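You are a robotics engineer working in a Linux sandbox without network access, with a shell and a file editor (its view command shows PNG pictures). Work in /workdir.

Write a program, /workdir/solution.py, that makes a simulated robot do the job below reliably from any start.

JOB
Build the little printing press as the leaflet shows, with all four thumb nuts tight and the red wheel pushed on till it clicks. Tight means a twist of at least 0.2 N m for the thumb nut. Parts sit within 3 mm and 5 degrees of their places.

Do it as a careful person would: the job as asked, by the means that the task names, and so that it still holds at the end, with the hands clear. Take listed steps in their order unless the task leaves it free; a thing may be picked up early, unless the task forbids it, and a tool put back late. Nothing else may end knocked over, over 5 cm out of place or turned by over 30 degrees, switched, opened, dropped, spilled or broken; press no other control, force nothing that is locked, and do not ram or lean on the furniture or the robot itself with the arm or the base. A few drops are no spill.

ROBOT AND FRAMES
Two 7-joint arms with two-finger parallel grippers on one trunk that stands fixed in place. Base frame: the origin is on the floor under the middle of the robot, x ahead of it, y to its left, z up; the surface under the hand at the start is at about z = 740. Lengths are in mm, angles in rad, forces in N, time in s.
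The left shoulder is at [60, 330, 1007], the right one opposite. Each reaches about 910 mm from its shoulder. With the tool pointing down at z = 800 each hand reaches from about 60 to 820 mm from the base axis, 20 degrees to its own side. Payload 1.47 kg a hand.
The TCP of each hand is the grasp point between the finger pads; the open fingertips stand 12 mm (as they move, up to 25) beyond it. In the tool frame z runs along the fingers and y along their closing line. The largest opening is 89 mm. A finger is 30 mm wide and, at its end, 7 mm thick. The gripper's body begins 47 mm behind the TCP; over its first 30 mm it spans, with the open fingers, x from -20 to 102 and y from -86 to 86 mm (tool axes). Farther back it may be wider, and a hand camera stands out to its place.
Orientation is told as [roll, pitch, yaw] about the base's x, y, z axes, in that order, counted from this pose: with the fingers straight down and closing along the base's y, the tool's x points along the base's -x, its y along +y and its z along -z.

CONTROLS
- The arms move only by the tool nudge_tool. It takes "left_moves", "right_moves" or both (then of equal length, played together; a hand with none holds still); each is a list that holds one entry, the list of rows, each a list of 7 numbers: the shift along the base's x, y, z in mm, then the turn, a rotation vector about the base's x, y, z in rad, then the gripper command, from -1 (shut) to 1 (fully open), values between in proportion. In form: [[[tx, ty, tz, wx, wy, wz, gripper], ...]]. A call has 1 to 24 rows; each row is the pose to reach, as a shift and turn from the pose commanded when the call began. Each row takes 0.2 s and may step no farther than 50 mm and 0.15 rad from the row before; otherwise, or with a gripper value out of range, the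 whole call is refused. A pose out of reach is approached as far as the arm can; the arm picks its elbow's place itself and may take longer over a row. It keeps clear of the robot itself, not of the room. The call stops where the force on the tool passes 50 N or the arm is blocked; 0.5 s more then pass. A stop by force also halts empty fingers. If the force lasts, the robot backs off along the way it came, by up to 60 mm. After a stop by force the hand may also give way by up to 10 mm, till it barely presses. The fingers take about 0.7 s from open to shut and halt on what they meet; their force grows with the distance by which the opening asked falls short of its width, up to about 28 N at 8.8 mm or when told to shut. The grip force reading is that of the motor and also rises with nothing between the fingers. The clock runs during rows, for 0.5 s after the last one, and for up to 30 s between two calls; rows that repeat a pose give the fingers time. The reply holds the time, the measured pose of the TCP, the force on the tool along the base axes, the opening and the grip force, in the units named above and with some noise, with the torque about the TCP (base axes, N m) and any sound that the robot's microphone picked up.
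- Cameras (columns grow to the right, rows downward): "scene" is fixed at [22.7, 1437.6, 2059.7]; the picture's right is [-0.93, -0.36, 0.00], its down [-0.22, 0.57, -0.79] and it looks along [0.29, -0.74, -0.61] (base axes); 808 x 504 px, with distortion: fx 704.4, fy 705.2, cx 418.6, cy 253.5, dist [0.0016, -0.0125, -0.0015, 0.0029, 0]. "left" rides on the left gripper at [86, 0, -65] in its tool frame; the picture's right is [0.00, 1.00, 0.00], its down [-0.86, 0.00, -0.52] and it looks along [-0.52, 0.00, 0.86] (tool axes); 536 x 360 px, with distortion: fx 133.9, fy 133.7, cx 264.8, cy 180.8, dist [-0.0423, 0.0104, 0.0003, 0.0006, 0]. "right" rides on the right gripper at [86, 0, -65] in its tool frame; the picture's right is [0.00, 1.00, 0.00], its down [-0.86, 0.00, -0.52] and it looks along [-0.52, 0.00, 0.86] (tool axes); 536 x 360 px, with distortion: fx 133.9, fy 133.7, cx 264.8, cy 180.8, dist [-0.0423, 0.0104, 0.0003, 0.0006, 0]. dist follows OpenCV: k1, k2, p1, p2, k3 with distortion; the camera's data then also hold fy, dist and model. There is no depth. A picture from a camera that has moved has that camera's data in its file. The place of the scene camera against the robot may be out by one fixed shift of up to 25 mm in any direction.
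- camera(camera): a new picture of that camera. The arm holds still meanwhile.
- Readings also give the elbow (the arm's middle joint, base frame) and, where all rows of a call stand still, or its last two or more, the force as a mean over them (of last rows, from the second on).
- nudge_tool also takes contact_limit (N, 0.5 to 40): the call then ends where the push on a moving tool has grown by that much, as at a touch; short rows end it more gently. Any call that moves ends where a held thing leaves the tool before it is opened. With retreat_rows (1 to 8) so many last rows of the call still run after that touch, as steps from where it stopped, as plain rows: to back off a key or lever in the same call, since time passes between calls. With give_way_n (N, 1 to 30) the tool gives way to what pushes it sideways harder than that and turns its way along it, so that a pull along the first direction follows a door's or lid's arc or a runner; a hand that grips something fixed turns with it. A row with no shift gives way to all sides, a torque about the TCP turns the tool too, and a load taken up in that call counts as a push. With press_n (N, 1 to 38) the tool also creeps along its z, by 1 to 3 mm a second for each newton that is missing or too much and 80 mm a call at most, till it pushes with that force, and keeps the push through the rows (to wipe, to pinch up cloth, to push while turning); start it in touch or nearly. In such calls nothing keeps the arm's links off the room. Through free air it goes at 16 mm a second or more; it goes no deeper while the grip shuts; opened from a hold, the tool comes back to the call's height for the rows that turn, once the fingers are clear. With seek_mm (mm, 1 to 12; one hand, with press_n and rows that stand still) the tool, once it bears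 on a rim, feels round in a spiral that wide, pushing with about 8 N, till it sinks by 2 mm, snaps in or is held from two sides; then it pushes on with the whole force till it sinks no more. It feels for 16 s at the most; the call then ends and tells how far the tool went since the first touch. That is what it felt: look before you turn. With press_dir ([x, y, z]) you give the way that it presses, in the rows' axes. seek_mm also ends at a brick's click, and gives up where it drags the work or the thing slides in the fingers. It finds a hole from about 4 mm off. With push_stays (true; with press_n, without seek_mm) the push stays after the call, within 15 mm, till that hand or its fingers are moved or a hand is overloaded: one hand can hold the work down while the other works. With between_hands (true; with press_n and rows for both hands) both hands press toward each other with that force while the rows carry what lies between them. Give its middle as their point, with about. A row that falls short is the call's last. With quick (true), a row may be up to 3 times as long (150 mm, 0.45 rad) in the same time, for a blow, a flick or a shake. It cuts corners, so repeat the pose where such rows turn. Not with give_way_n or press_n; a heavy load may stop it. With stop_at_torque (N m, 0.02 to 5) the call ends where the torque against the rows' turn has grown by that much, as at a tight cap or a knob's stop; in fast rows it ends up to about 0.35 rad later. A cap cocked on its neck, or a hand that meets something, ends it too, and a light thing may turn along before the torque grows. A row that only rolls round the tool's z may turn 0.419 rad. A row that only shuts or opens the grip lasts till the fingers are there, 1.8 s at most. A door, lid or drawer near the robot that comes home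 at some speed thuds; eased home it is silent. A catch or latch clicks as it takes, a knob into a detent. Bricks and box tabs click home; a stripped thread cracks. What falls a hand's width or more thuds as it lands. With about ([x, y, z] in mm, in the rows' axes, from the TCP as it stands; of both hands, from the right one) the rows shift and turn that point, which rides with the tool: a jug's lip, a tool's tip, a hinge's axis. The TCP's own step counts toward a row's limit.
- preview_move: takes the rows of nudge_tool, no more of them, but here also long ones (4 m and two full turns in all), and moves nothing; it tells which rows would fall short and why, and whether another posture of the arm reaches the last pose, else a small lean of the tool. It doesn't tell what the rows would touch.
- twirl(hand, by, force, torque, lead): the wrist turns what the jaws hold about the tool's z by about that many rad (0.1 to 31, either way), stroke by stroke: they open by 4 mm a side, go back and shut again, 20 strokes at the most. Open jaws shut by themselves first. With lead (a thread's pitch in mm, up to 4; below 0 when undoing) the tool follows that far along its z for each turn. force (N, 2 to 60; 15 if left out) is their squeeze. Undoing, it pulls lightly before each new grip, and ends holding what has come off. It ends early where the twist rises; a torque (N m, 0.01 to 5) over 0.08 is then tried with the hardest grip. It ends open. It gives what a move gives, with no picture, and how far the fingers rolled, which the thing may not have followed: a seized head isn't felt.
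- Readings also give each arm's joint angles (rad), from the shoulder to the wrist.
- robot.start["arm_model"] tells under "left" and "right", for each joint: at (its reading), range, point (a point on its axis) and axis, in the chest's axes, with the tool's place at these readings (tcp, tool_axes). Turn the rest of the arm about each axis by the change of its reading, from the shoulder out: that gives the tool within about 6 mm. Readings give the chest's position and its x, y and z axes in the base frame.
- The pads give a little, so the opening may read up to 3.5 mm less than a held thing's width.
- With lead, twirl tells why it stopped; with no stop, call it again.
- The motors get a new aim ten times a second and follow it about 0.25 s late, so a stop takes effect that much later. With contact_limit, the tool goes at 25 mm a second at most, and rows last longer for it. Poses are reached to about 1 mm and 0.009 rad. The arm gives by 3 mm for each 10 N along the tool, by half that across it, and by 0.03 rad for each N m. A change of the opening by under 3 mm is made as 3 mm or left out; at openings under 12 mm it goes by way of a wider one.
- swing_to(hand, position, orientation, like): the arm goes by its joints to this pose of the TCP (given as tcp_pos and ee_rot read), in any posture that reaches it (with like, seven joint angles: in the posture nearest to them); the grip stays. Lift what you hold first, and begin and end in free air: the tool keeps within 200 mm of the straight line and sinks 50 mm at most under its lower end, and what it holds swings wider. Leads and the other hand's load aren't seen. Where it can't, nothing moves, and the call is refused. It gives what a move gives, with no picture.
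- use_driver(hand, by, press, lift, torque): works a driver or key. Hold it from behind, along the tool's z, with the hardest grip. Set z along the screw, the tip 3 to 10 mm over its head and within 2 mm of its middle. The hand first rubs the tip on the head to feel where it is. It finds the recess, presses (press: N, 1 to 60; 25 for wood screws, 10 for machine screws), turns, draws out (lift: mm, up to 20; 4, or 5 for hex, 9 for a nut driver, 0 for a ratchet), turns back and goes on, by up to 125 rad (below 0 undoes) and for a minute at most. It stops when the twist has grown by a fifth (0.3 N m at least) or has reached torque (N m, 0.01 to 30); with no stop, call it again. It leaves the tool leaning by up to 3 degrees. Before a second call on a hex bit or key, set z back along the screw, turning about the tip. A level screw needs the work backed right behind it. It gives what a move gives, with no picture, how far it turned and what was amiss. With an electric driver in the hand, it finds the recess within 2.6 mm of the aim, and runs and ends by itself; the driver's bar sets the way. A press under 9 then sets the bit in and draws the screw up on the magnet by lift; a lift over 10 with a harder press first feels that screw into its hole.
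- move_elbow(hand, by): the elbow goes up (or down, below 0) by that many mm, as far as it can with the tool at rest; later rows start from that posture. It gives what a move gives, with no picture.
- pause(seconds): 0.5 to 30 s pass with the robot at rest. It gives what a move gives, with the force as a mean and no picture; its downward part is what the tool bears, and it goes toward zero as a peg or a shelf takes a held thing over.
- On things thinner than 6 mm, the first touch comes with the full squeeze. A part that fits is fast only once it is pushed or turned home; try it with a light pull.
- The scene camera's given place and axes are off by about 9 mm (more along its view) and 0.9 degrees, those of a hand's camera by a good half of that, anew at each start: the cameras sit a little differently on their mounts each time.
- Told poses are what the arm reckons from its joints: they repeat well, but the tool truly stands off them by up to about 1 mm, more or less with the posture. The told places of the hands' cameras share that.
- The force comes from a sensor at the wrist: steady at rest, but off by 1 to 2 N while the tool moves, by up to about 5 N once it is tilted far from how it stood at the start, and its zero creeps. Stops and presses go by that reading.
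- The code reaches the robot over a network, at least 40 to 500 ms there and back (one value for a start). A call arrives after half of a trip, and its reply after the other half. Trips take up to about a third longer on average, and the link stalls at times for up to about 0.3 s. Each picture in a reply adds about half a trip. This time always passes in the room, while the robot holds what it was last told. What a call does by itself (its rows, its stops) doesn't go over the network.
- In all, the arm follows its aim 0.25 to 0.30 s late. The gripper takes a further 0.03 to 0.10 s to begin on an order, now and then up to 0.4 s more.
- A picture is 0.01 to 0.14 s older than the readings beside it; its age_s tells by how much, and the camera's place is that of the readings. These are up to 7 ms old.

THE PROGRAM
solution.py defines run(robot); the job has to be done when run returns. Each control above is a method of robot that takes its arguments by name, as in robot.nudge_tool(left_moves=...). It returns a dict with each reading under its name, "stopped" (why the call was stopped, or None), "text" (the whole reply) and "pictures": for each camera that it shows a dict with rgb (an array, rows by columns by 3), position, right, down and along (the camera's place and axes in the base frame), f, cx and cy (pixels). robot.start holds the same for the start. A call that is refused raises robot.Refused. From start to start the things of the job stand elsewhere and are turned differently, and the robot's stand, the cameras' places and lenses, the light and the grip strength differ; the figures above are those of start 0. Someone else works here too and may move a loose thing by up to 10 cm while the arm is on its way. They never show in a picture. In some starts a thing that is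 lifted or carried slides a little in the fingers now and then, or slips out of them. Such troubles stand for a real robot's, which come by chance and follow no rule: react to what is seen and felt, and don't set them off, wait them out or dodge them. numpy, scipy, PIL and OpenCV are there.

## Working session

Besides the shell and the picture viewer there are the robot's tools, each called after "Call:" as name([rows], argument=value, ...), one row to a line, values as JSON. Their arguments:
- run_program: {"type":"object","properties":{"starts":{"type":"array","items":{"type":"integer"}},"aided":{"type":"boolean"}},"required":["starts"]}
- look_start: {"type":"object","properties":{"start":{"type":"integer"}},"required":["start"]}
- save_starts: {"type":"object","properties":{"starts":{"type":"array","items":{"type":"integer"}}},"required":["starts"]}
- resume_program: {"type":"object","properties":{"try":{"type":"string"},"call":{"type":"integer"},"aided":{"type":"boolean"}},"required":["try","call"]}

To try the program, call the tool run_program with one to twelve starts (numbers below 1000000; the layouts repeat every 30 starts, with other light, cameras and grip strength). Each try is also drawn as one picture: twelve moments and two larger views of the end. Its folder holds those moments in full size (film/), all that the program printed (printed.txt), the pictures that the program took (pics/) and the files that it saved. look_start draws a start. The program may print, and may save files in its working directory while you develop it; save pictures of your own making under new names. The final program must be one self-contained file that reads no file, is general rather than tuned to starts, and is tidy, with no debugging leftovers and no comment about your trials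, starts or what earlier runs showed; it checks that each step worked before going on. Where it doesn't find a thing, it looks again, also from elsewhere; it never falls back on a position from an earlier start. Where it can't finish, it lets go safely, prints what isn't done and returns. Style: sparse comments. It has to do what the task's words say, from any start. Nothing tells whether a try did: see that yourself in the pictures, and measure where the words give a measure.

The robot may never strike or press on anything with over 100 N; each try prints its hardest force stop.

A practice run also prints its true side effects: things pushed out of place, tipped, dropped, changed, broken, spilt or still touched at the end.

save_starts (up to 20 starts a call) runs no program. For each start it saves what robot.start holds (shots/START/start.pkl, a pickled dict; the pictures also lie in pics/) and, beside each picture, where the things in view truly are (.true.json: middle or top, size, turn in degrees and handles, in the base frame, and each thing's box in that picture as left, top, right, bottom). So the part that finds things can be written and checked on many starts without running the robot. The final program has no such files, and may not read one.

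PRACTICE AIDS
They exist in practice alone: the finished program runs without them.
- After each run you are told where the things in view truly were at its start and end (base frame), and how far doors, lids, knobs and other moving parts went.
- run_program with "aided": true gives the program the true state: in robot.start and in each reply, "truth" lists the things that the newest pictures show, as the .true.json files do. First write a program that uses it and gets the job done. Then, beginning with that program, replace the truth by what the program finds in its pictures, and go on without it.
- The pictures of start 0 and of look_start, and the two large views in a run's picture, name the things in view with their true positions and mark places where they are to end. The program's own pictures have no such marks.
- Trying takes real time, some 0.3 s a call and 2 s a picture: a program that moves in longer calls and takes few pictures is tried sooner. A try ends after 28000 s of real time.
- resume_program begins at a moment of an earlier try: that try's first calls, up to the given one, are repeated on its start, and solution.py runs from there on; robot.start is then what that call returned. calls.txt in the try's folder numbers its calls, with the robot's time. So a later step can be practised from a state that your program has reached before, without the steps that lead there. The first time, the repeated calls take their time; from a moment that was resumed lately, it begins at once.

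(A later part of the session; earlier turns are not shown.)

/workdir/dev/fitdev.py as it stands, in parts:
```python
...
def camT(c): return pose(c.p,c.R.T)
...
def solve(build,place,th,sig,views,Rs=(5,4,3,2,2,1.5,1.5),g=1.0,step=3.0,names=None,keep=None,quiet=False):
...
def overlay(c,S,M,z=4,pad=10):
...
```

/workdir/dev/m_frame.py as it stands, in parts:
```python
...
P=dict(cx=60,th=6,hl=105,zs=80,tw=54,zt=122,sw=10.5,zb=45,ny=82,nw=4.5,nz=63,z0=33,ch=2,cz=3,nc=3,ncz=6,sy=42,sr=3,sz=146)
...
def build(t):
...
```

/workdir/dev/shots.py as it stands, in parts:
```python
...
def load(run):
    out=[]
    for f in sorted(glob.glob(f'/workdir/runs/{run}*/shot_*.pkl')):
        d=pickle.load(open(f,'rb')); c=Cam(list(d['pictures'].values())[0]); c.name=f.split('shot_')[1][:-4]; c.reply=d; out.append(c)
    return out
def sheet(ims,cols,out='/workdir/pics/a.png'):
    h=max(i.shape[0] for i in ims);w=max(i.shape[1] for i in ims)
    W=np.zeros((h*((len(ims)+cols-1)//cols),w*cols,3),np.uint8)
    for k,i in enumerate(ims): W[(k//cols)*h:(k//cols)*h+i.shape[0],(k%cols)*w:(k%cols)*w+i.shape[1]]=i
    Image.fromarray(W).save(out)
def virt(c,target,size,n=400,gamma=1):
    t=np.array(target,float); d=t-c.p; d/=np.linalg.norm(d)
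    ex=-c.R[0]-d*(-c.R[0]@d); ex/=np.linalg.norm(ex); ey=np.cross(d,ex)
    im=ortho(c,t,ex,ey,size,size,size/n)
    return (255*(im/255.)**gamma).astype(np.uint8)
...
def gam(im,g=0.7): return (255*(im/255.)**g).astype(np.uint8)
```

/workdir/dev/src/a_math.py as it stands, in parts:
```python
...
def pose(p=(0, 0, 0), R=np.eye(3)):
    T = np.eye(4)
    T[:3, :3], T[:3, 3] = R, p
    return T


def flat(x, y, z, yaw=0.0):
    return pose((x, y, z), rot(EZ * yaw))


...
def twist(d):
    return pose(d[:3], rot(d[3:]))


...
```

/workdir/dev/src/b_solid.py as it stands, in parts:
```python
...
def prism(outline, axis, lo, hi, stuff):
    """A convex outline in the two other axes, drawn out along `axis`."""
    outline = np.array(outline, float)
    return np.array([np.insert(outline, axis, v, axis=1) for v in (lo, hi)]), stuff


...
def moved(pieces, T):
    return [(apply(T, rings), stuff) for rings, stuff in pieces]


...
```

View /workdir/pics/a.png

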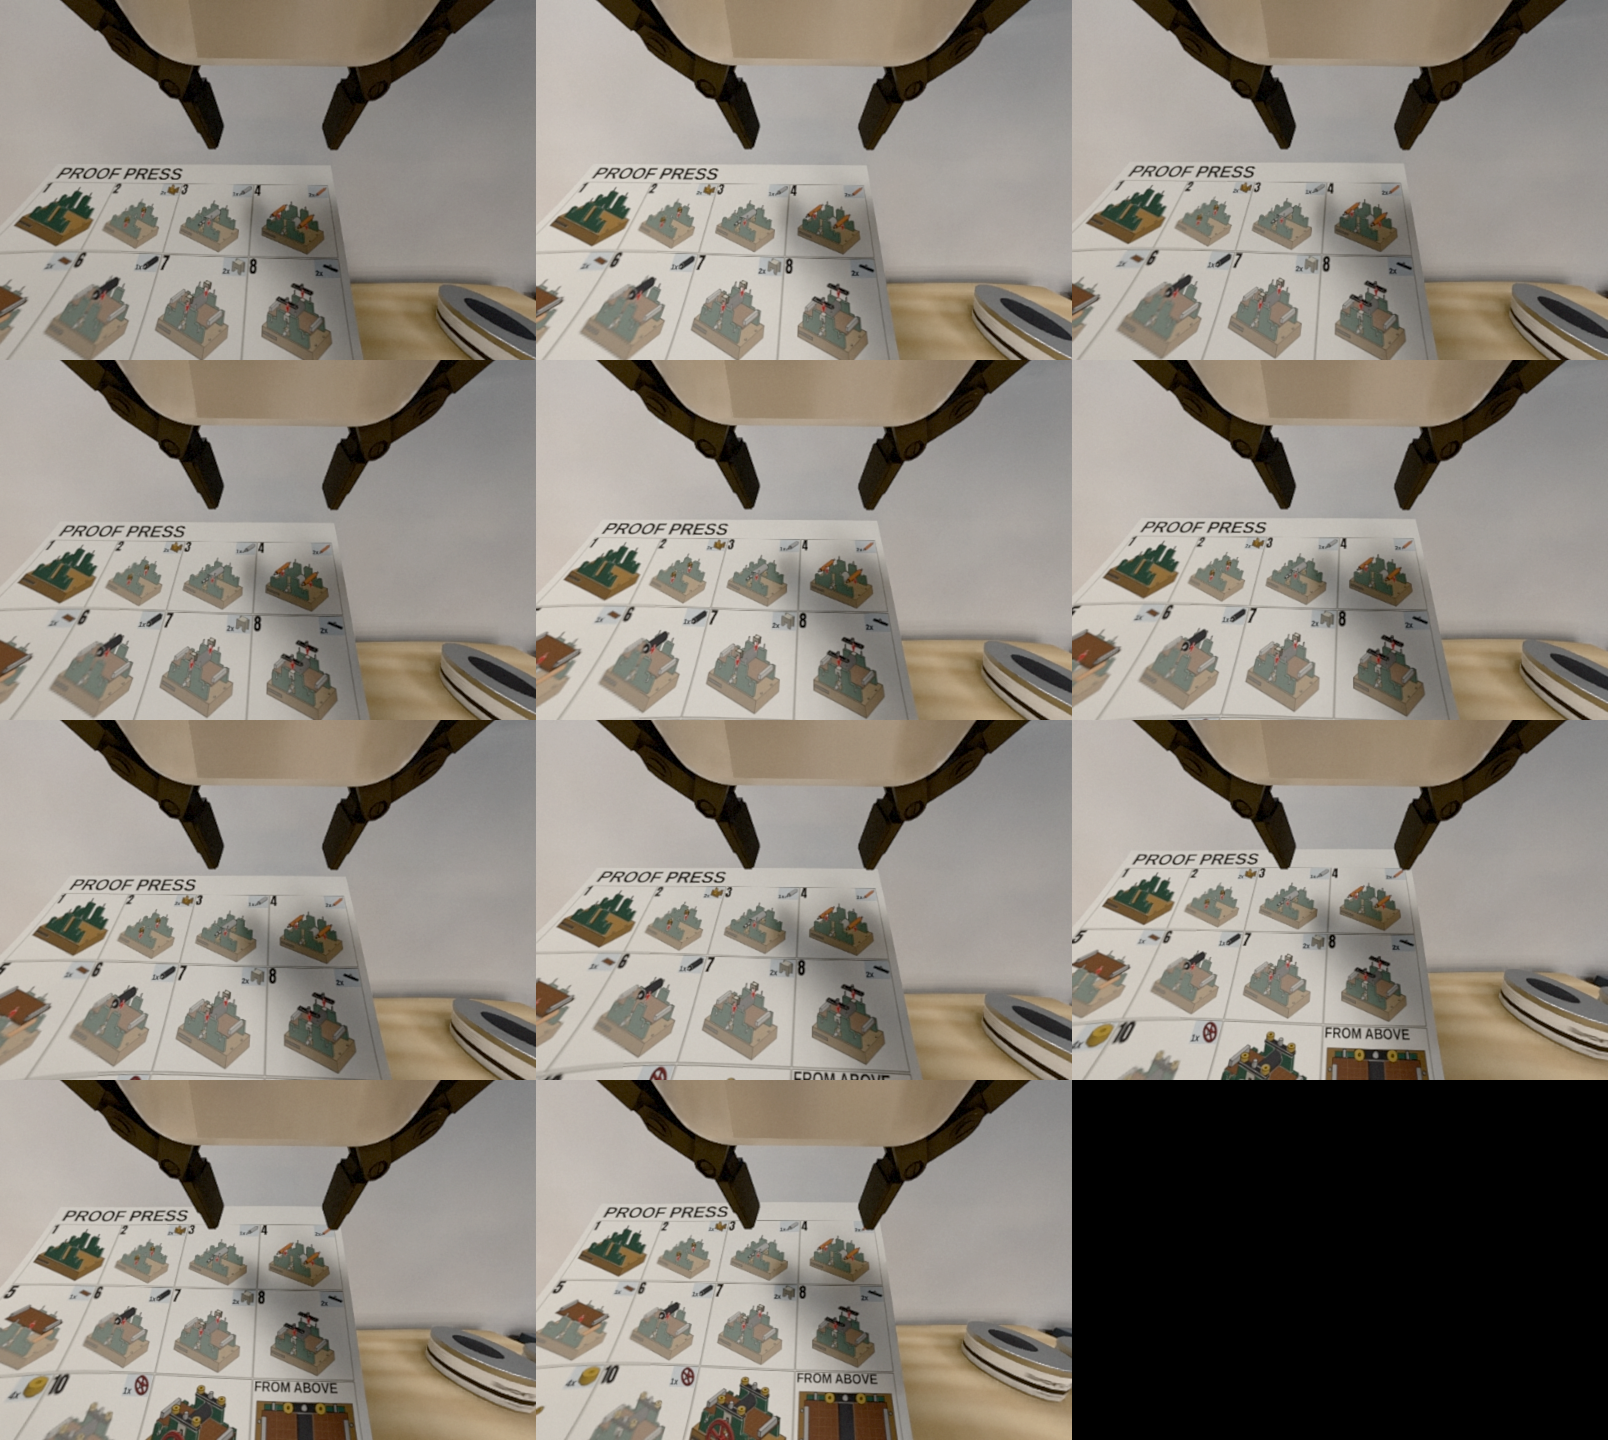

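View /workdir/pics/b.png

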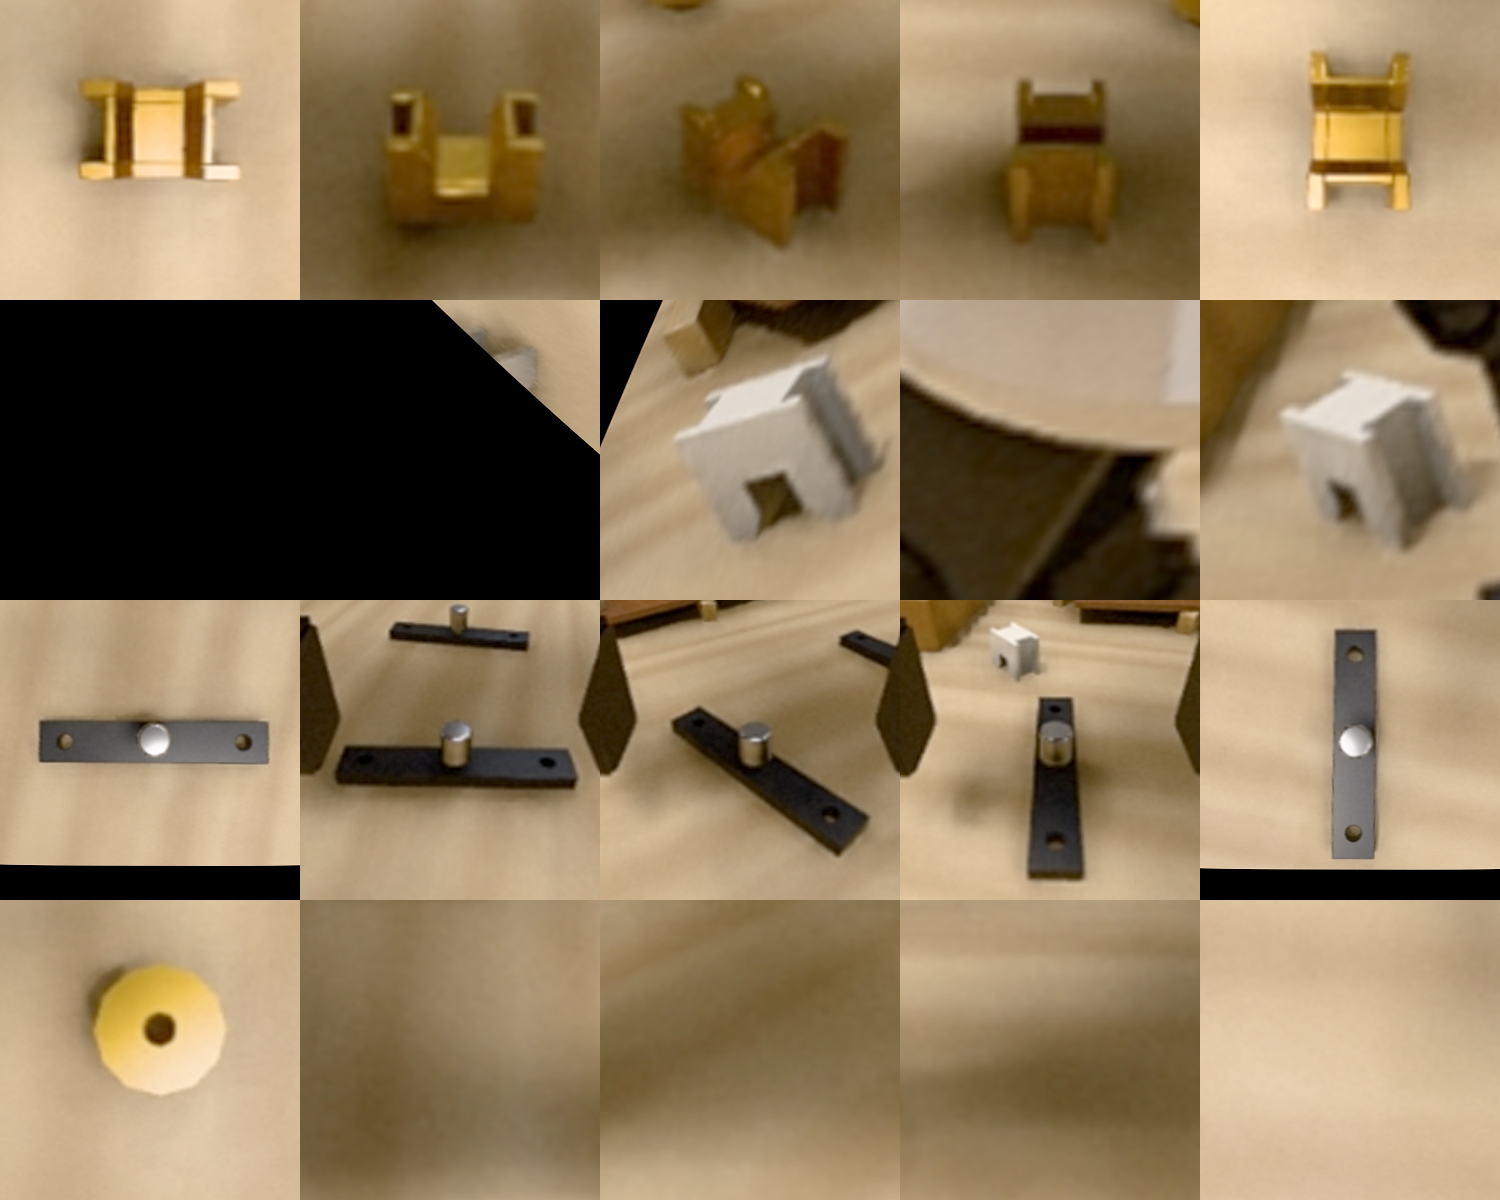

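```bash
cd /workdir/dev && cat > m_parts.py <<'EOF'
from fitdev import *
import m_frame
S=load('006'); t0=pickle.load(open('frame0.pkl','rb')); n=len(m_frame.N)
CAL={'right':twist(t0[n+3:n+9]),'left':twist(t0[n+9:n+15])}
print(np.round(t0[n:n+15],4))
def CT(c): return camT(c)@CAL['left' if 'left' in c.name else 'right']
def fit(P,build,idx,x,y,yaw,z=740,sg=1.5,g=2.2,Rs=(8,6,4,3,2,2,1.5,1.5),step=1.5,keep=None,S=S,CT=CT,zs=0.01):
    N=list(P); m=len(N); V=[S[i] for i in idx]
    b=lambda t:build(**dict(zip(N,t)))
    place=lambda t,k: inv(CT(V[k])@twist(t[m+4+6*k:m+10+6*k]))@flat(t[m],t[m+1],t[m+3],t[m+2])
    t=list(P.values())+[x,y,np.radians(yaw),z]+[0]*6*len(V)
    e=[.4,.4,.4,.001,.001,.001]*len(V)
    t,_,_=solve(b,place,t,[0.01]*m+[3,3,.03,zs]+e,V,Rs=Rs[:4],g=1,step=step,keep=keep)
    t,obs,So=solve(b,place,t,[sg]*m+[3,3,.03,zs]+e,V,names=N+['x','y','yaw','z'],g=g,Rs=Rs[2:],step=step,keep=keep)
    return [overlay(V[k],So,place(t,k),500) for k in range(len(V))]
def roller(r,l,jr,jl,stuff='a'):
    return [rod(r,0,-l,l,stuff,(0,0),48),rod(jr,0,-jl,jl,'steel',(0,0),24)]
if __name__=='__main__':
  w=sys.argv[1]
  if w=='bridge':
    ims=fit(dict(l=54,w=10,h=8,kr=7,kh=26,hr=4,hy=42),lambda l,w,h,kr,kh,hr,hy:[box((-l,l),(-w,w),(0,h),'black'),rod(kr,2,h-1,kh,'steel')]+[rod(hr,2,h-1,h+.01,'hole',(s*hy,0)) for s in(-1,1)],range(19,24),473,-328,-170)
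  if w=='bronze':
    def b(l,w,h,cl,cw,sw,sb,ch,cz,tz,tx):
        out=[box((-cl,cl),(-cw,cw),(0,sb),'a')]
        for s in (-1,1):
            out.append(prism(np.array([(sw,0),(cl,0),(cl,h),(sw+ch,h),(sw,h-cz)])*[s,1],1,-cw,cw,'a'))
            for u in (-1,1):
                out.append(prism(np.array([(sw,0),(l-tx,0),(l,tz),(l,h),(sw+ch,h),(sw,h-cz)])*[s,1],1,*sorted((u*cw,u*w)),'a'))
            out.append(box((-sw-.1,sw+.1),sorted((s*cw,s*w)),(0,sb),'a'))
        return out
    ims=fit(dict(l=15,w=9.5,h=20,cl=10,cw=6.5,sw=4.5,sb=8,ch=3,cz=4,tz=4,tx=2),b,range(9,14),452,-98,0,step=1,sg=1)
  if w=='guide':
    ims=fit(dict(r=9,l=52,jr=4,jl=71),roller,[33,36,37,38,39,40],626,263,16,757,zs=1)
  if w=='top':
    ims=fit(dict(r=20,l=52,jr=4,jl=71),roller,[33,34,35,36,37,38],645,199,16,768,zs=1)
  if w=='drive':
    ims=fit(dict(r=18,l=52,jr=4,jl=71,a=99,c0=75,c1=79,cr=7),lambda r,l,jr,jl,a,c0,c1,cr:[rod(r,0,-l,l,'a',(0,0),48),rod(jr,0,-a,jl,'steel'),rod(cr,0,-c1,-c0,'steel')],[33,34,35,36,41],652+13.5,123+3.9,16,766,zs=1)
  if w=='bed':
    ims=fit(dict(l=110,w=53,h=6,b0=102,b1=110,bw=40,bh=22),lambda l,w,h,b0,b1,bw,bh:[box((-l,l),(-w,w),(0,h),'a')]+[box(sorted((s*b0,s*b1)),(-bw,bw),(h-1,bh),'steel') for s in(-1,1)],[29,30,31,32],711,-419,-85,756)
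  sheet(ims,3)
EOF
for w in bridge guide top bed drive bronze; do echo == $w; python m_parts.py $w | tail -2; cp ../pics/a.png ../pics/m_$w.png; done
```

```text
== bridge
n 1362 mad 0.1901694058759363
l=53.58±0.11, w=9.97±0.03, h=7.76±0.13, kr=6.68±0.08, kh=25.06±0.17, hr=4.13±0.05, hy=41.88±0.11, x=472.97±0.21, y=-328.45±0.20, yaw=-2.98±0.00, z=739.99±0.01
== guide
n 1464 mad 0.24481853687066293
r=9.11±0.03, l=52.51±0.14, jr=3.77±0.07, jl=70.77±0.18, x=628.47±0.21, y=264.89±0.25, yaw=0.27±0.00, z=752.07±0.31
== top
n 1469 mad 0.24644797219031503
r=20.03±0.06, l=51.98±0.14, jr=3.96±0.06, jl=70.55±0.24, x=646.45±0.21, y=200.09±0.24, yaw=0.27±0.00, z=763.73±0.33
== bed
n 2092 mad 0.2086892377334
l=110.04±0.21, w=53.71±0.10, h=4.12±0.13, b0=101.73±0.19, b1=109.63±0.20, bw=40.35±0.13, bh=22.17±0.19, x=709.76±0.26, y=-418.96±0.25, yaw=-1.49±0.00, z=755.99±0.01
== drive
n 1453 mad 0.2583943753692851
r=18.02±0.06, l=51.78±0.15, jr=5.01±0.09, jl=73.09±0.28, a=98.20±0.37, c0=74.33±0.33, c1=78.97±0.35, cr=7.76±0.23, x=667.86±0.28, y=126.09±0.24, yaw=0.27±0.00, z=760.21±0.43
== bronze
n 964 mad 0.3233137418047388
l=14.83±0.08, w=9.00±0.05, h=19.62±0.20, cl=9.39±0.07, cw=6.16±0.07, sw=5.07±0.05, sb=7.89±0.28, ch=3.21±0.06, cz=3.68±0.21, tz=3.84±0.92, tx=1.39±0.52, x=451.18±0.21, y=-97.61±0.21, yaw=-0.01±0.00, z=740.00±0.01
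```

```bash
cd /workdir/dev && python -c "
from shots import *
import pickle
print(np.round(pickle.load(open('frame0.pkl','rb'))[19:34],4))
S=load('006')
ims=[gam(virt(S[i],(652-60,123-17,766),90,500)) for i in (33,34,35,36)]
ims+= [gam(virt(S[i],(711-10,-419+100,767),120,500)) for i in (29,30,31,32)]
sheet(ims,4)
S=load('007')
print([s.name for s in S])
W=[s for s in S if 'wheel' in s.name]
import json
t=[x for x in json.load(open('/workdir/shots/18/pics/000_scene.true.json'))['things'] if 'wheel' in x['name']][0]; print(t)
sheet([gam(virt(s,t['centre'],140,520)) for s in W],3,'/workdir/pics/b.png')
"
```

```text
[ 6.496042e+02 -1.002792e+02 -7.900000e-03  2.447000e+00 -4.064200e+00
 -1.485500e+00 -1.160000e-02 -5.100000e-03  1.300000e-03 -2.669200e+00
 -2.254100e+00  1.141000e-01  6.600000e-03 -4.700000e-03  2.100000e-03]
['000_scene_g', '001_scene_g', '002_scene_g', '003_scene_g', '004_scene_g', '005_scene_g', '006_right_g', '007_right_cal', '008_right_cal', '009_right_cal', '010_right_cal', '011_right_cal', '012_left_cal', '013_left_cal', '014_left_cal', '015_left_cal', '016_left_cal', '017_left_wheel', '018_left_wheel', '019_left_wheel', '020_left_wheel', '021_left_wheel', '022_left_wheel']
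{'name': 'red hand wheel', 'centre': [804.0, 208.0, 798.0], 'size': [105.0, 104.0, 22.0], 'yaw': -90.0, 'tilt': 90, 'foot_top_z': [746.0, 850.0], 'box': [301, 148, 348, 180]}
```

View /workdir/pics/a.png

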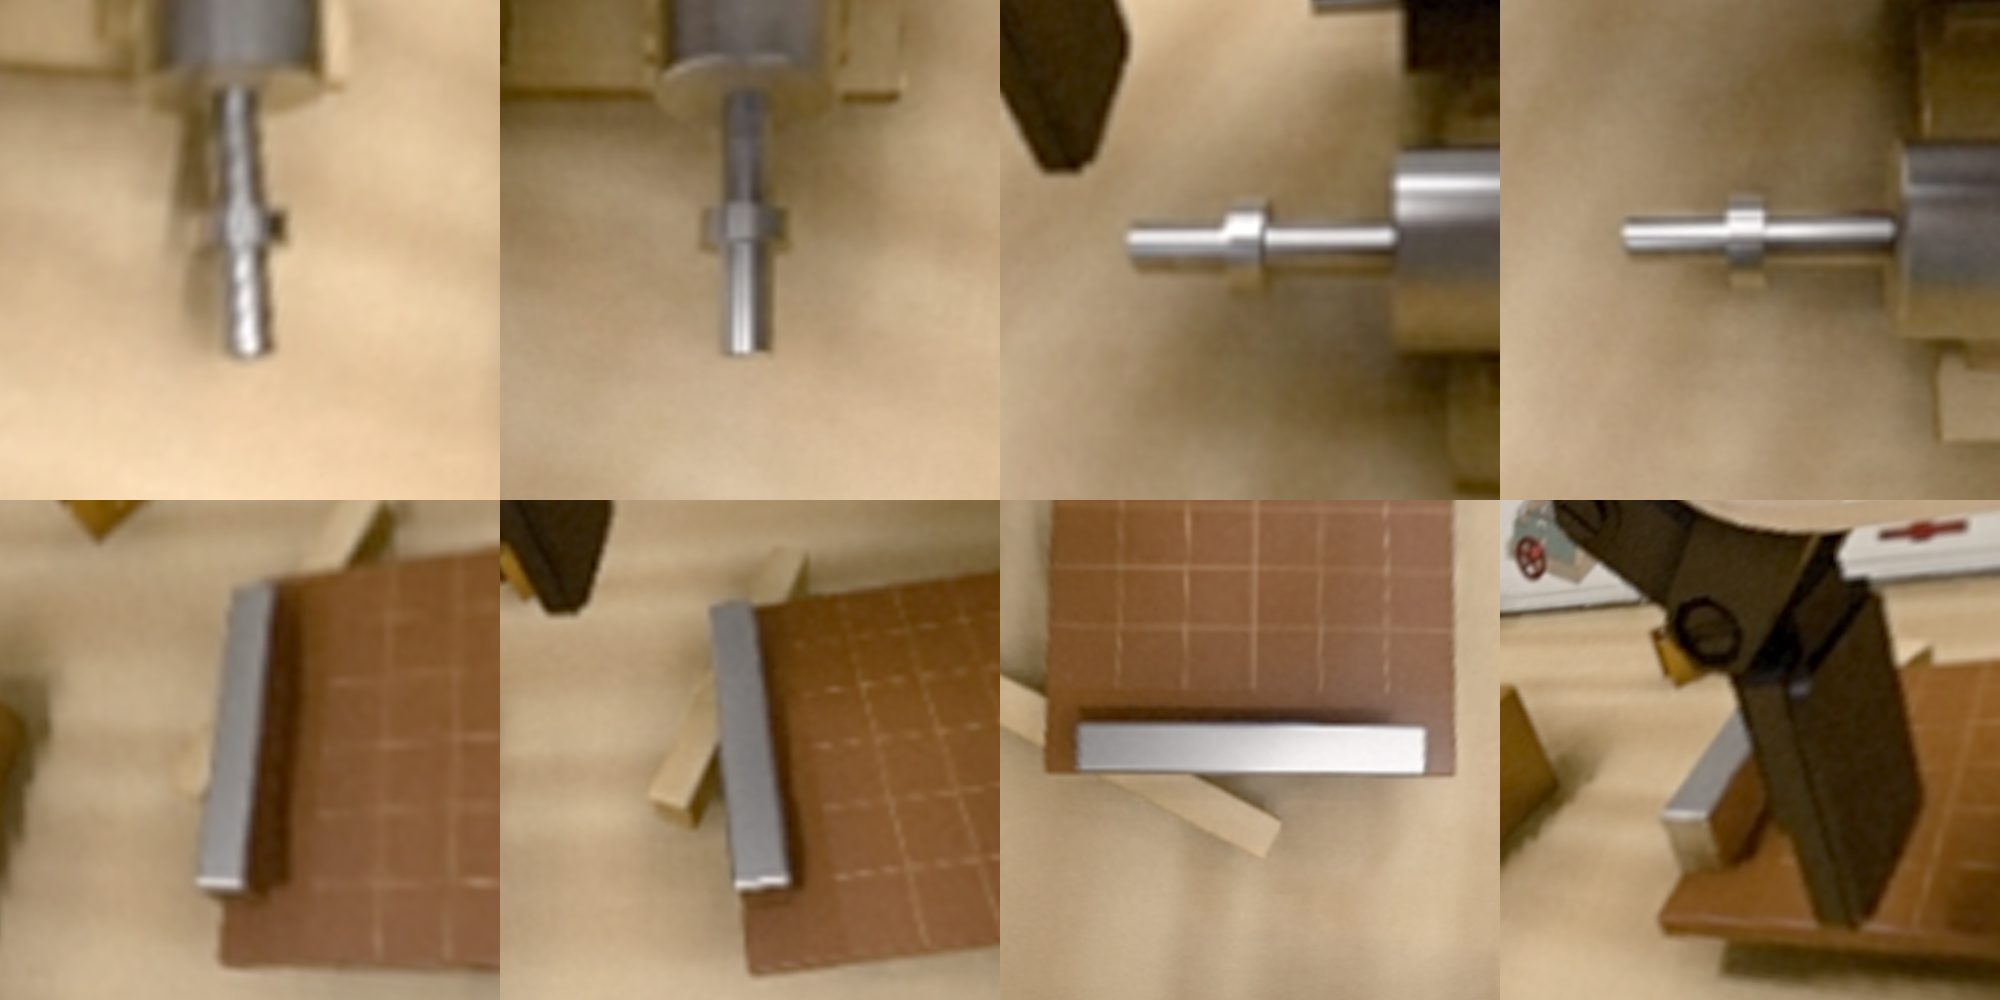

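View /workdir/pics/b.png

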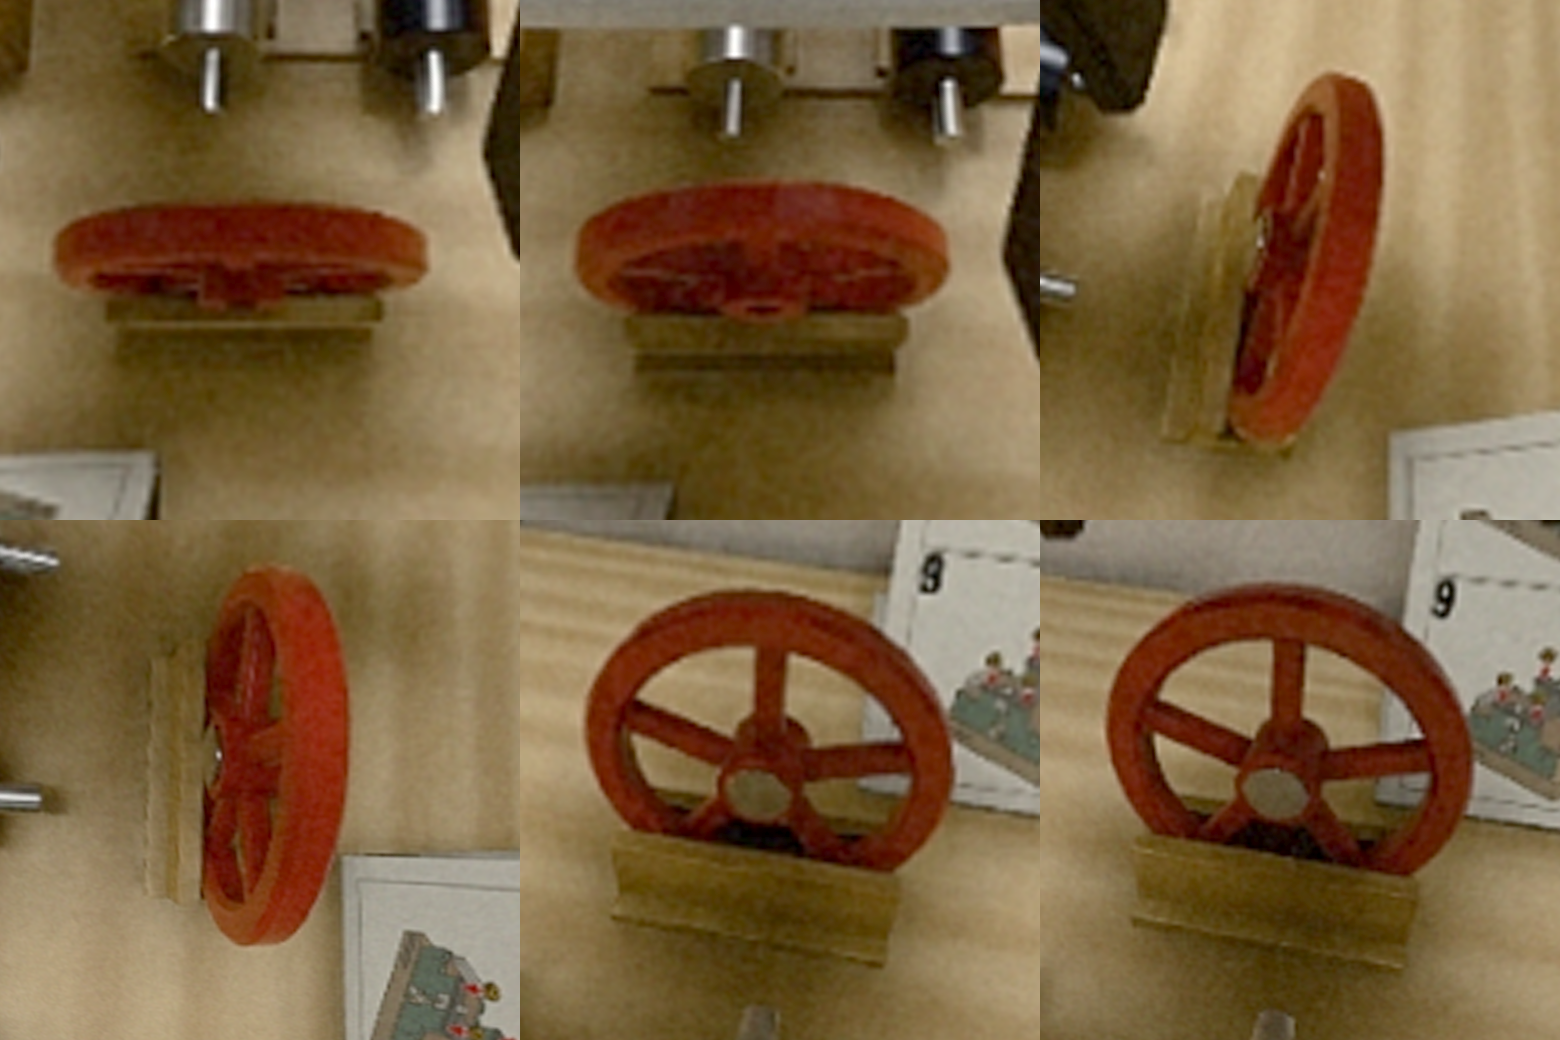

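```bash
cd /workdir/dev && cat > m_wheel.py <<'EOF'
from m_parts import *
import m_frame
S7=load('007')
P=dict(cx=60,th=6,hl=104,zs=84,tw=54,zt=124,sw=10.4,zb=47,ny=80,nw=4.4,nz=66,z0=36,ch=3,cz=5,nc=3,ncz=4,sy=42,sr=3,sz=148)
V=S7[7:17]; n=len(P); f0=pickle.load(open('frames_coarse.pkl','rb'))[18]
def place(t,k):
    h=6 if 'left' in V[k].name else 0
    return inv(camT(V[k])@twist(t[n+3+h:n+9+h])@twist(t[n+15+6*k:n+21+6*k]))@flat(t[n],t[n+1],740,t[n+2])
t=list(P.values())+list(f0)+[0]*12+[0]*6*len(V); e=[.4,.4,.4,.001,.001,.001]*len(V)
t,_,_=solve(m_frame.build,place,t,[.01]*n+[5,5,.02]+[4,4,4,.01,.01,.01]*2+e,V,Rs=(10,8,8,6,5,4,3,3,2))
t,_,_=solve(m_frame.build,place,t,[1]*n+[5,5,.02]+[4,4,4,.01,.01,.01]*2+e,V,Rs=(2,2,1.5),g=2.2,names=list(P)+['x','y','yaw']+['c']*12)
C7={'right':twist(t[n+3:n+9]),'left':twist(t[n+9:n+15])}
CT7=lambda c:camT(c)@C7['left' if 'left' in c.name else 'right']
def wheel(R,r,w,hr,h0,h1,sr,cr):
    out=[rod(hr,0,-h0,h1,'red'),rod(cr,0,-h0-.5,-h0+1,'steel')]
    a=np.arange(37)*np.pi/18; u=np.c_[np.cos(a),np.sin(a)]
    out+=[prism([u[i]*r,u[i]*R,u[i+1]*R,u[i+1]*r],0,-w,w,'red') for i in range(36)]
    for k in range(5): out+=moved([rod(sr,2,5,r+2,'red',(0,0),12)],pose((0,0,0),rot(EX*k*2*np.pi/5)))
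    return out
ims=fit(dict(R=52.5,r=42.5,w=6,hr=12,h0=11,h1=11,sr=4,cr=8),wheel,range(17,23),804,208,0,798,S=S7,CT=CT7,zs=1,step=2.5,Rs=(5,4,3,3,2,2,1.5,1.5))
def b(l,w,h,cl,cw,sw,sb,ch,cz,tz,tx):
    out=[box((-cl,cl),(-cw,cw),(sb,h),'a')]
    for s in (-1,1):
        out.append(prism(np.array([(sw+ch,0),(cl,0),(cl,h),(sw,h),(sw,cz)])*[s,1],1,-cw,cw,'a'))
        for u in (-1,1):
            out.append(prism(np.array([(sw+ch,0),(l-tx,0),(l,tz),(l,h),(sw,h),(sw,cz)])*[s,1],1,*sorted((u*cw,u*w)),'a'))
        out.append(box((-sw-.1,sw+.1),sorted((s*cw,s*w)),(sb,h),'a'))
    return out
ims+=fit(dict(l=15,w=9.5,h=26,cl=10,cw=6.5,sw=4.5,sb=10,ch=2,cz=3,tz=4,tx=2),b,[15,16,18,21,22,29,30,31],567,-285,48,step=1,sg=1,Rs=(3,3,2,2,2,2,1.5,1.5))
sheet(ims[:6]+ims[7:10],3)
EOF
python m_wheel.py | cut -c1-600
python - <<'EOF'
import json,pickle,numpy as np,glob
F=pickle.load(open('/workdir/dev/frames_coarse.pkl','rb'))
for s in range(30):
    T={}
    for f in glob.glob(f'/workdir/shots/{s}/pics/*.true.json'):
        for t in json.load(open(f))['things']: T[(t['name'],tuple(t['centre']))]=t
    out=[]
    for (n,c),t in T.items():
        d=min(np.hypot(c[0]-60,c[1]-y) for y in (330,-330))
        if d>722: out.append(f"{n.split()[-2][:2] if 'bear' in n or 'roller' in n else n.split()[-1][:3]}({c[0]:.0f},{c[1]:.0f},{t['yaw']:.0f}){d:.0f}")
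    print(s,np.round(F[s][:2]).astype(int),len(T),' '.join(out))
EOF
```

```text
[ 6.496042e+02 -1.002792e+02 -7.900000e-03  2.447000e+00 -4.064200e+00
 -1.485500e+00 -1.160000e-02 -5.100000e-03  1.300000e-03 -2.669200e+00
 -2.254100e+00  1.141000e-01  6.600000e-03 -4.700000e-03  2.100000e-03]
n 6086 mad 0.4120361964611717
n 6089 mad 0.31895002573711095
cx=60.36±0.18, th=6.11±0.03, hl=104.53±0.32, zs=84.00±0.40, tw=54.22±0.18, zt=124.33±0.37, sw=10.32±0.07, zb=47.37±0.49, ny=80.49±0.26, nw=4.42±0.09, nz=65.92±0.54, z0=35.89±0.47, ch=3.01±0.14, cz=5.19±0.57, nc=3.02±0.13, ncz=4.05±0.32, sy=42.07±0.15, sr=3.03±0.05, sz=147.55±0.38, x=655.97±0.16, y=-2.05±0.16, yaw=-0.00±0.00, c=-1.38±0.31, c=1.54±0.30, c=-4.56±0.58, c=0.00±0.00, c=0.01±0.00, c=0.00±0.00, c=-1.87±0.31, c=1.74±0.29, c=-6.17±0.59, c=-0.00±0.00, c=0.00±0.00, c=0.00±0.00
n 1902 mad 1.3971174447957149
n 1587 mad 0.5941776277289601
R=49.97±0.14, r=41.24±0.14, w=5.63±0.06, hr=11.38±0.15, h0=10.86±0.29, h1=12.14±0.30, sr=4.47±0.07, cr=8.57±0.18, x=803.20±0.22, y=209.13±0.20, yaw=-0.01±0.00, z=800.41±0.35
n 1681 mad 0.7040945108356488
n 1663 mad 0.4275451401852882
l=15.01±0.06, w=9.32±0.06, h=26.11±0.14, cl=9.65±0.06, cw=6.65±0.08, sw=5.38±0.11, sb=10.03±0.21, ch=0.74±0.33, cz=2.81±0.83, tz=3.99±0.99, tx=0.01±0.19, x=567.83±0.25, y=-285.02±0.18, yaw=0.83±0.00, z=740.00±0.01
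0 [654 -98] 15 br(805,-234,-43)751 nut(781,279,-135)723 whe(816,-12,-76)820
1 [ 650 -146] 16 wh(791,-156,-148)751 whe(805,56,-67)794
2 [ 653 -203] 16 wh(798,-296,67)739 whe(804,-29,-93)803
3 [ 658 -102] 16 nut(786,-109,160)759 whe(813,112,-72)784
4 [654   4] 16 nut(783,424,155)729 whe(794,80,-93)775
5 [ 656 -155] 15 whe(833,67,-80)817
6 [ 655 -309] 15 bed(772,-552,-100)746 nut(805,144,138)768 whe(807,-50,-90)798
7 [ 655 -104] 15 whe(805,76,-79)787
8 [ 648 -153] 16 nut(878,169,-93)834 whe(795,7,-89)803
9 [656  -6] 15 bed(783,-376,3)724 whe(803,58,-55)791
10 [ 653 -201] 15 bed(775,-499,101)735 whe(790,-130,-70)757
11 [ 658 -102] 16 whe(817,93,-114)793
12 [ 703 -108] 16 bed(809,-398,-90)752 whe(875,125,-111)840
13 [656   4] 16 whe(826,228,-72)773
14 [654  -5] 16 bri(805,-97,76)781 whe(820,193,-85)772
15 [ 650 -105] 16 whe(814,100,-76)788
16 [657 102] 16 nut(791,119,158)761 whe(794,252,-110)738
17 [658 -52] 16 bed(818,-407,6)762 whe(794,137,-65)759
18 [657  -2] 15 bri(793,-91,-34)771 nut(769,-3,40)781 whe(804,208,-90)754
19 [706 -51] 16 bed(785,-346,-88)725 whe(812,54,-87)801
20 [648 -98] 16 whe(817,53,-102)806
21 [ 642 -101] 16 br(800,-343,173)740 whe(816,112,-103)787
22 [656   3] 16 bed(775,-177,-99)731 whe(787,120,-85)757
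23 [658 -55] 16 nut(788,243,-169)733 whe(817,77,-105)798
24 [ 651 -153] 16 bed(794,-246,-87)739 whe(787,63,-91)774
25 [653   3] 16 nut(836,262,97)779 whe(804,179,-86)759
26 [ 661 -148] 16 br(826,-192,-5)778 whe(762,43,-111)758
27 [ 652 -104] 16 whe(765,11,-79)774
28 [ 658 -198] 15 bed(855,-515,-176)816 nut(828,116,33)797 whe(804,-27,-102)803
29 [659 -47] 16 bed(774,-212,-104)724 whe(804,188,-72)757
```

View /workdir/pics/a.png

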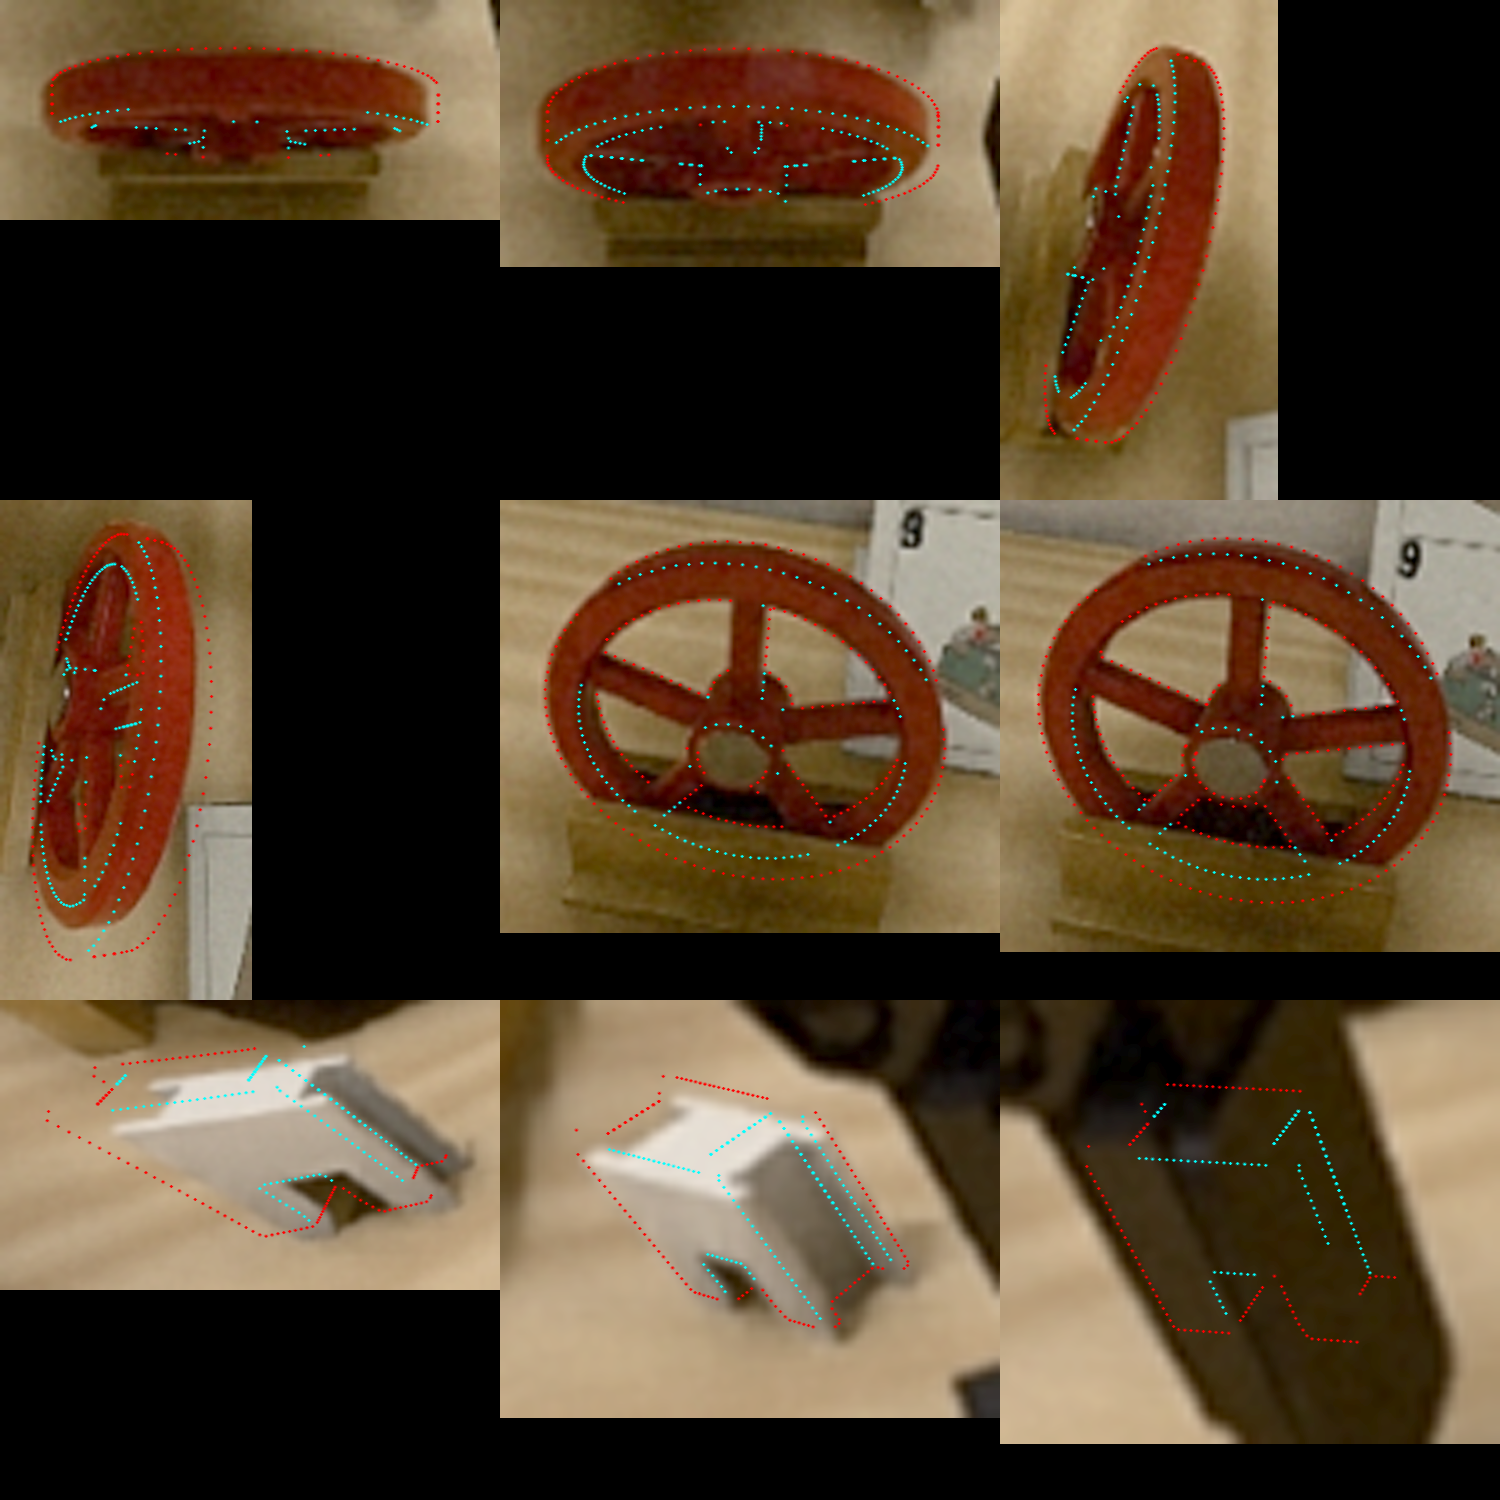

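```bash
cd /workdir/dev && cat > t1.py <<'EOF'
from fitdev import *
S7=load('007')
for c in S7[7:]: print(c.name,c.p.round(1),c.R[2].round(2),c.R[0].round(2),c.d.get('age_s'))
S=load('006')
for c in S[14:19]: print(c.name,c.p.round(1),c.R[2].round(2),c.R[0].round(2),c.d.get('age_s'))
print(S[14].K,S[14].D,S[14].d.keys(), S[14].d.get('model'))
sheet([gam(c.rgb[::-1,::-1].copy()) for c in S7[7:13]],3)
EOF
python t1.py; grep -n "wh" ../runs/006_start0/solution.py | head
```

```text
007_right_cal [630.6  26.3 994.1] [-0.   -0.52 -0.85] [ 1. -0. -0.] 0.121
008_right_cal [556.6  22.2 993.6] [ 0.5  -0.13 -0.85] [0.26 0.96 0.  ] 0.142
009_right_cal [715.4  14.1 994.6] [-0.51 -0.08 -0.86] [ 0.17 -0.98 -0.01] 0.111
010_right_cal [599.8 -46.  993.9] [-0.    0.52 -0.86] [-1.  0.  0.] 0.132
011_right_cal [ 684.4   15.  1026.7] [-0.04 -0.09 -0.99] [ 0.15 -0.98  0.09] 0.112
012_left_cal [556.6 -22.6 995.7] [ 0.5   0.13 -0.86] [-0.26  0.97 -0.01] 0.138
013_left_cal [630.7 -25.9 995.8] [-0.    0.52 -0.86] [-1. -0.  0.] 0.129
014_left_cal [715.1 -15.2 994.4] [-0.51  0.09 -0.85] [-0.17 -0.98 -0.  ] 0.11
015_left_cal [599.5  46.7 995.5] [ 0.   -0.52 -0.86] [ 1. -0.  0.] 0.114
016_left_cal [ 684.2  -14.8 1027.4] [-0.04  0.09 -1.  ] [-0.15 -0.99 -0.08] 0.117
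017_left_wheel [835.4 209.1 992.1] [ 0.06  0.   -1.  ] [ 0. -1. -0.] 0.122
018_left_wheel [864.3 208.  992.1] [ 0.06  0.   -1.  ] [ 0. -1. -0.] 0.115
019_left_wheel [760.6 122.7 948. ] [ 0.4   0.51 -0.76] [-0.88 -0.   -0.47] 0.133
020_left_wheel [758.1 193.2 931.9] [ 0.41  0.51 -0.75] [-0.88  0.   -0.48] 0.132
021_left_wheel [685.4 193.9 906.7] [ 0.86  0.09 -0.51] [-0.15  0.98 -0.08] 0.12
022_left_wheel [693.5 192.7 885.8] [ 0.91  0.09 -0.41] [-0.14  0.99 -0.09] 0.129
014_right_wh [ 372.8 -360.7  852.1] [-0.19 -0.49 -0.85] [ 0.93 -0.36  0.  ] 0.035
015_right_wh [ 411.9 -257.7  839. ] [-0.19 -0.48 -0.86] [ 0.93 -0.36 -0.  ] 0.033
016_right_wh [ 326.6 -259.9  838.7] [ 0.21 -0.47 -0.86] [0.91 0.41 0.  ] 0.041
017_right_wh [ 268.7 -320.9  839.4] [ 0.48 -0.19 -0.86] [ 0.36  0.93 -0.01] 0.026
018_right_wh [ 372.  -361.7  851.4] [ 0.48 -0.18 -0.86] [0.36 0.93 0.  ] 0.052
[[133.9   0.  264.8]
 [  0.  133.7 180.8]
 [  0.    0.    1. ]] [-0.0423  0.0104  0.0003  0.0006  0.    ] dict_keys(['position', 'right', 'down', 'along', 'f', 'cx', 'cy', 'fy', 'dist', 'model', 'age_s', 'rgb']) radial
70:    for name,c,y0 in (('bz',[452,-98,750],0),('wh',[373,-361,753],-21),('br',[473,-328,753],10),('nut',[485,-220,747],0)):
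98:    b.go(h,[700,50,950],Rz(D(0))@Ry(-0.5)@R0); b.shot(h,'wheel')
99:    b.go(h,[780,20,900],Rz(D(0))@Ry(-0.5)@R0); b.shot(h,'wheel')
100:    b.go(h,[770,50,890],Rz(D(-40))@Ry(-0.6)@R0); b.shot(h,'wheel')
```

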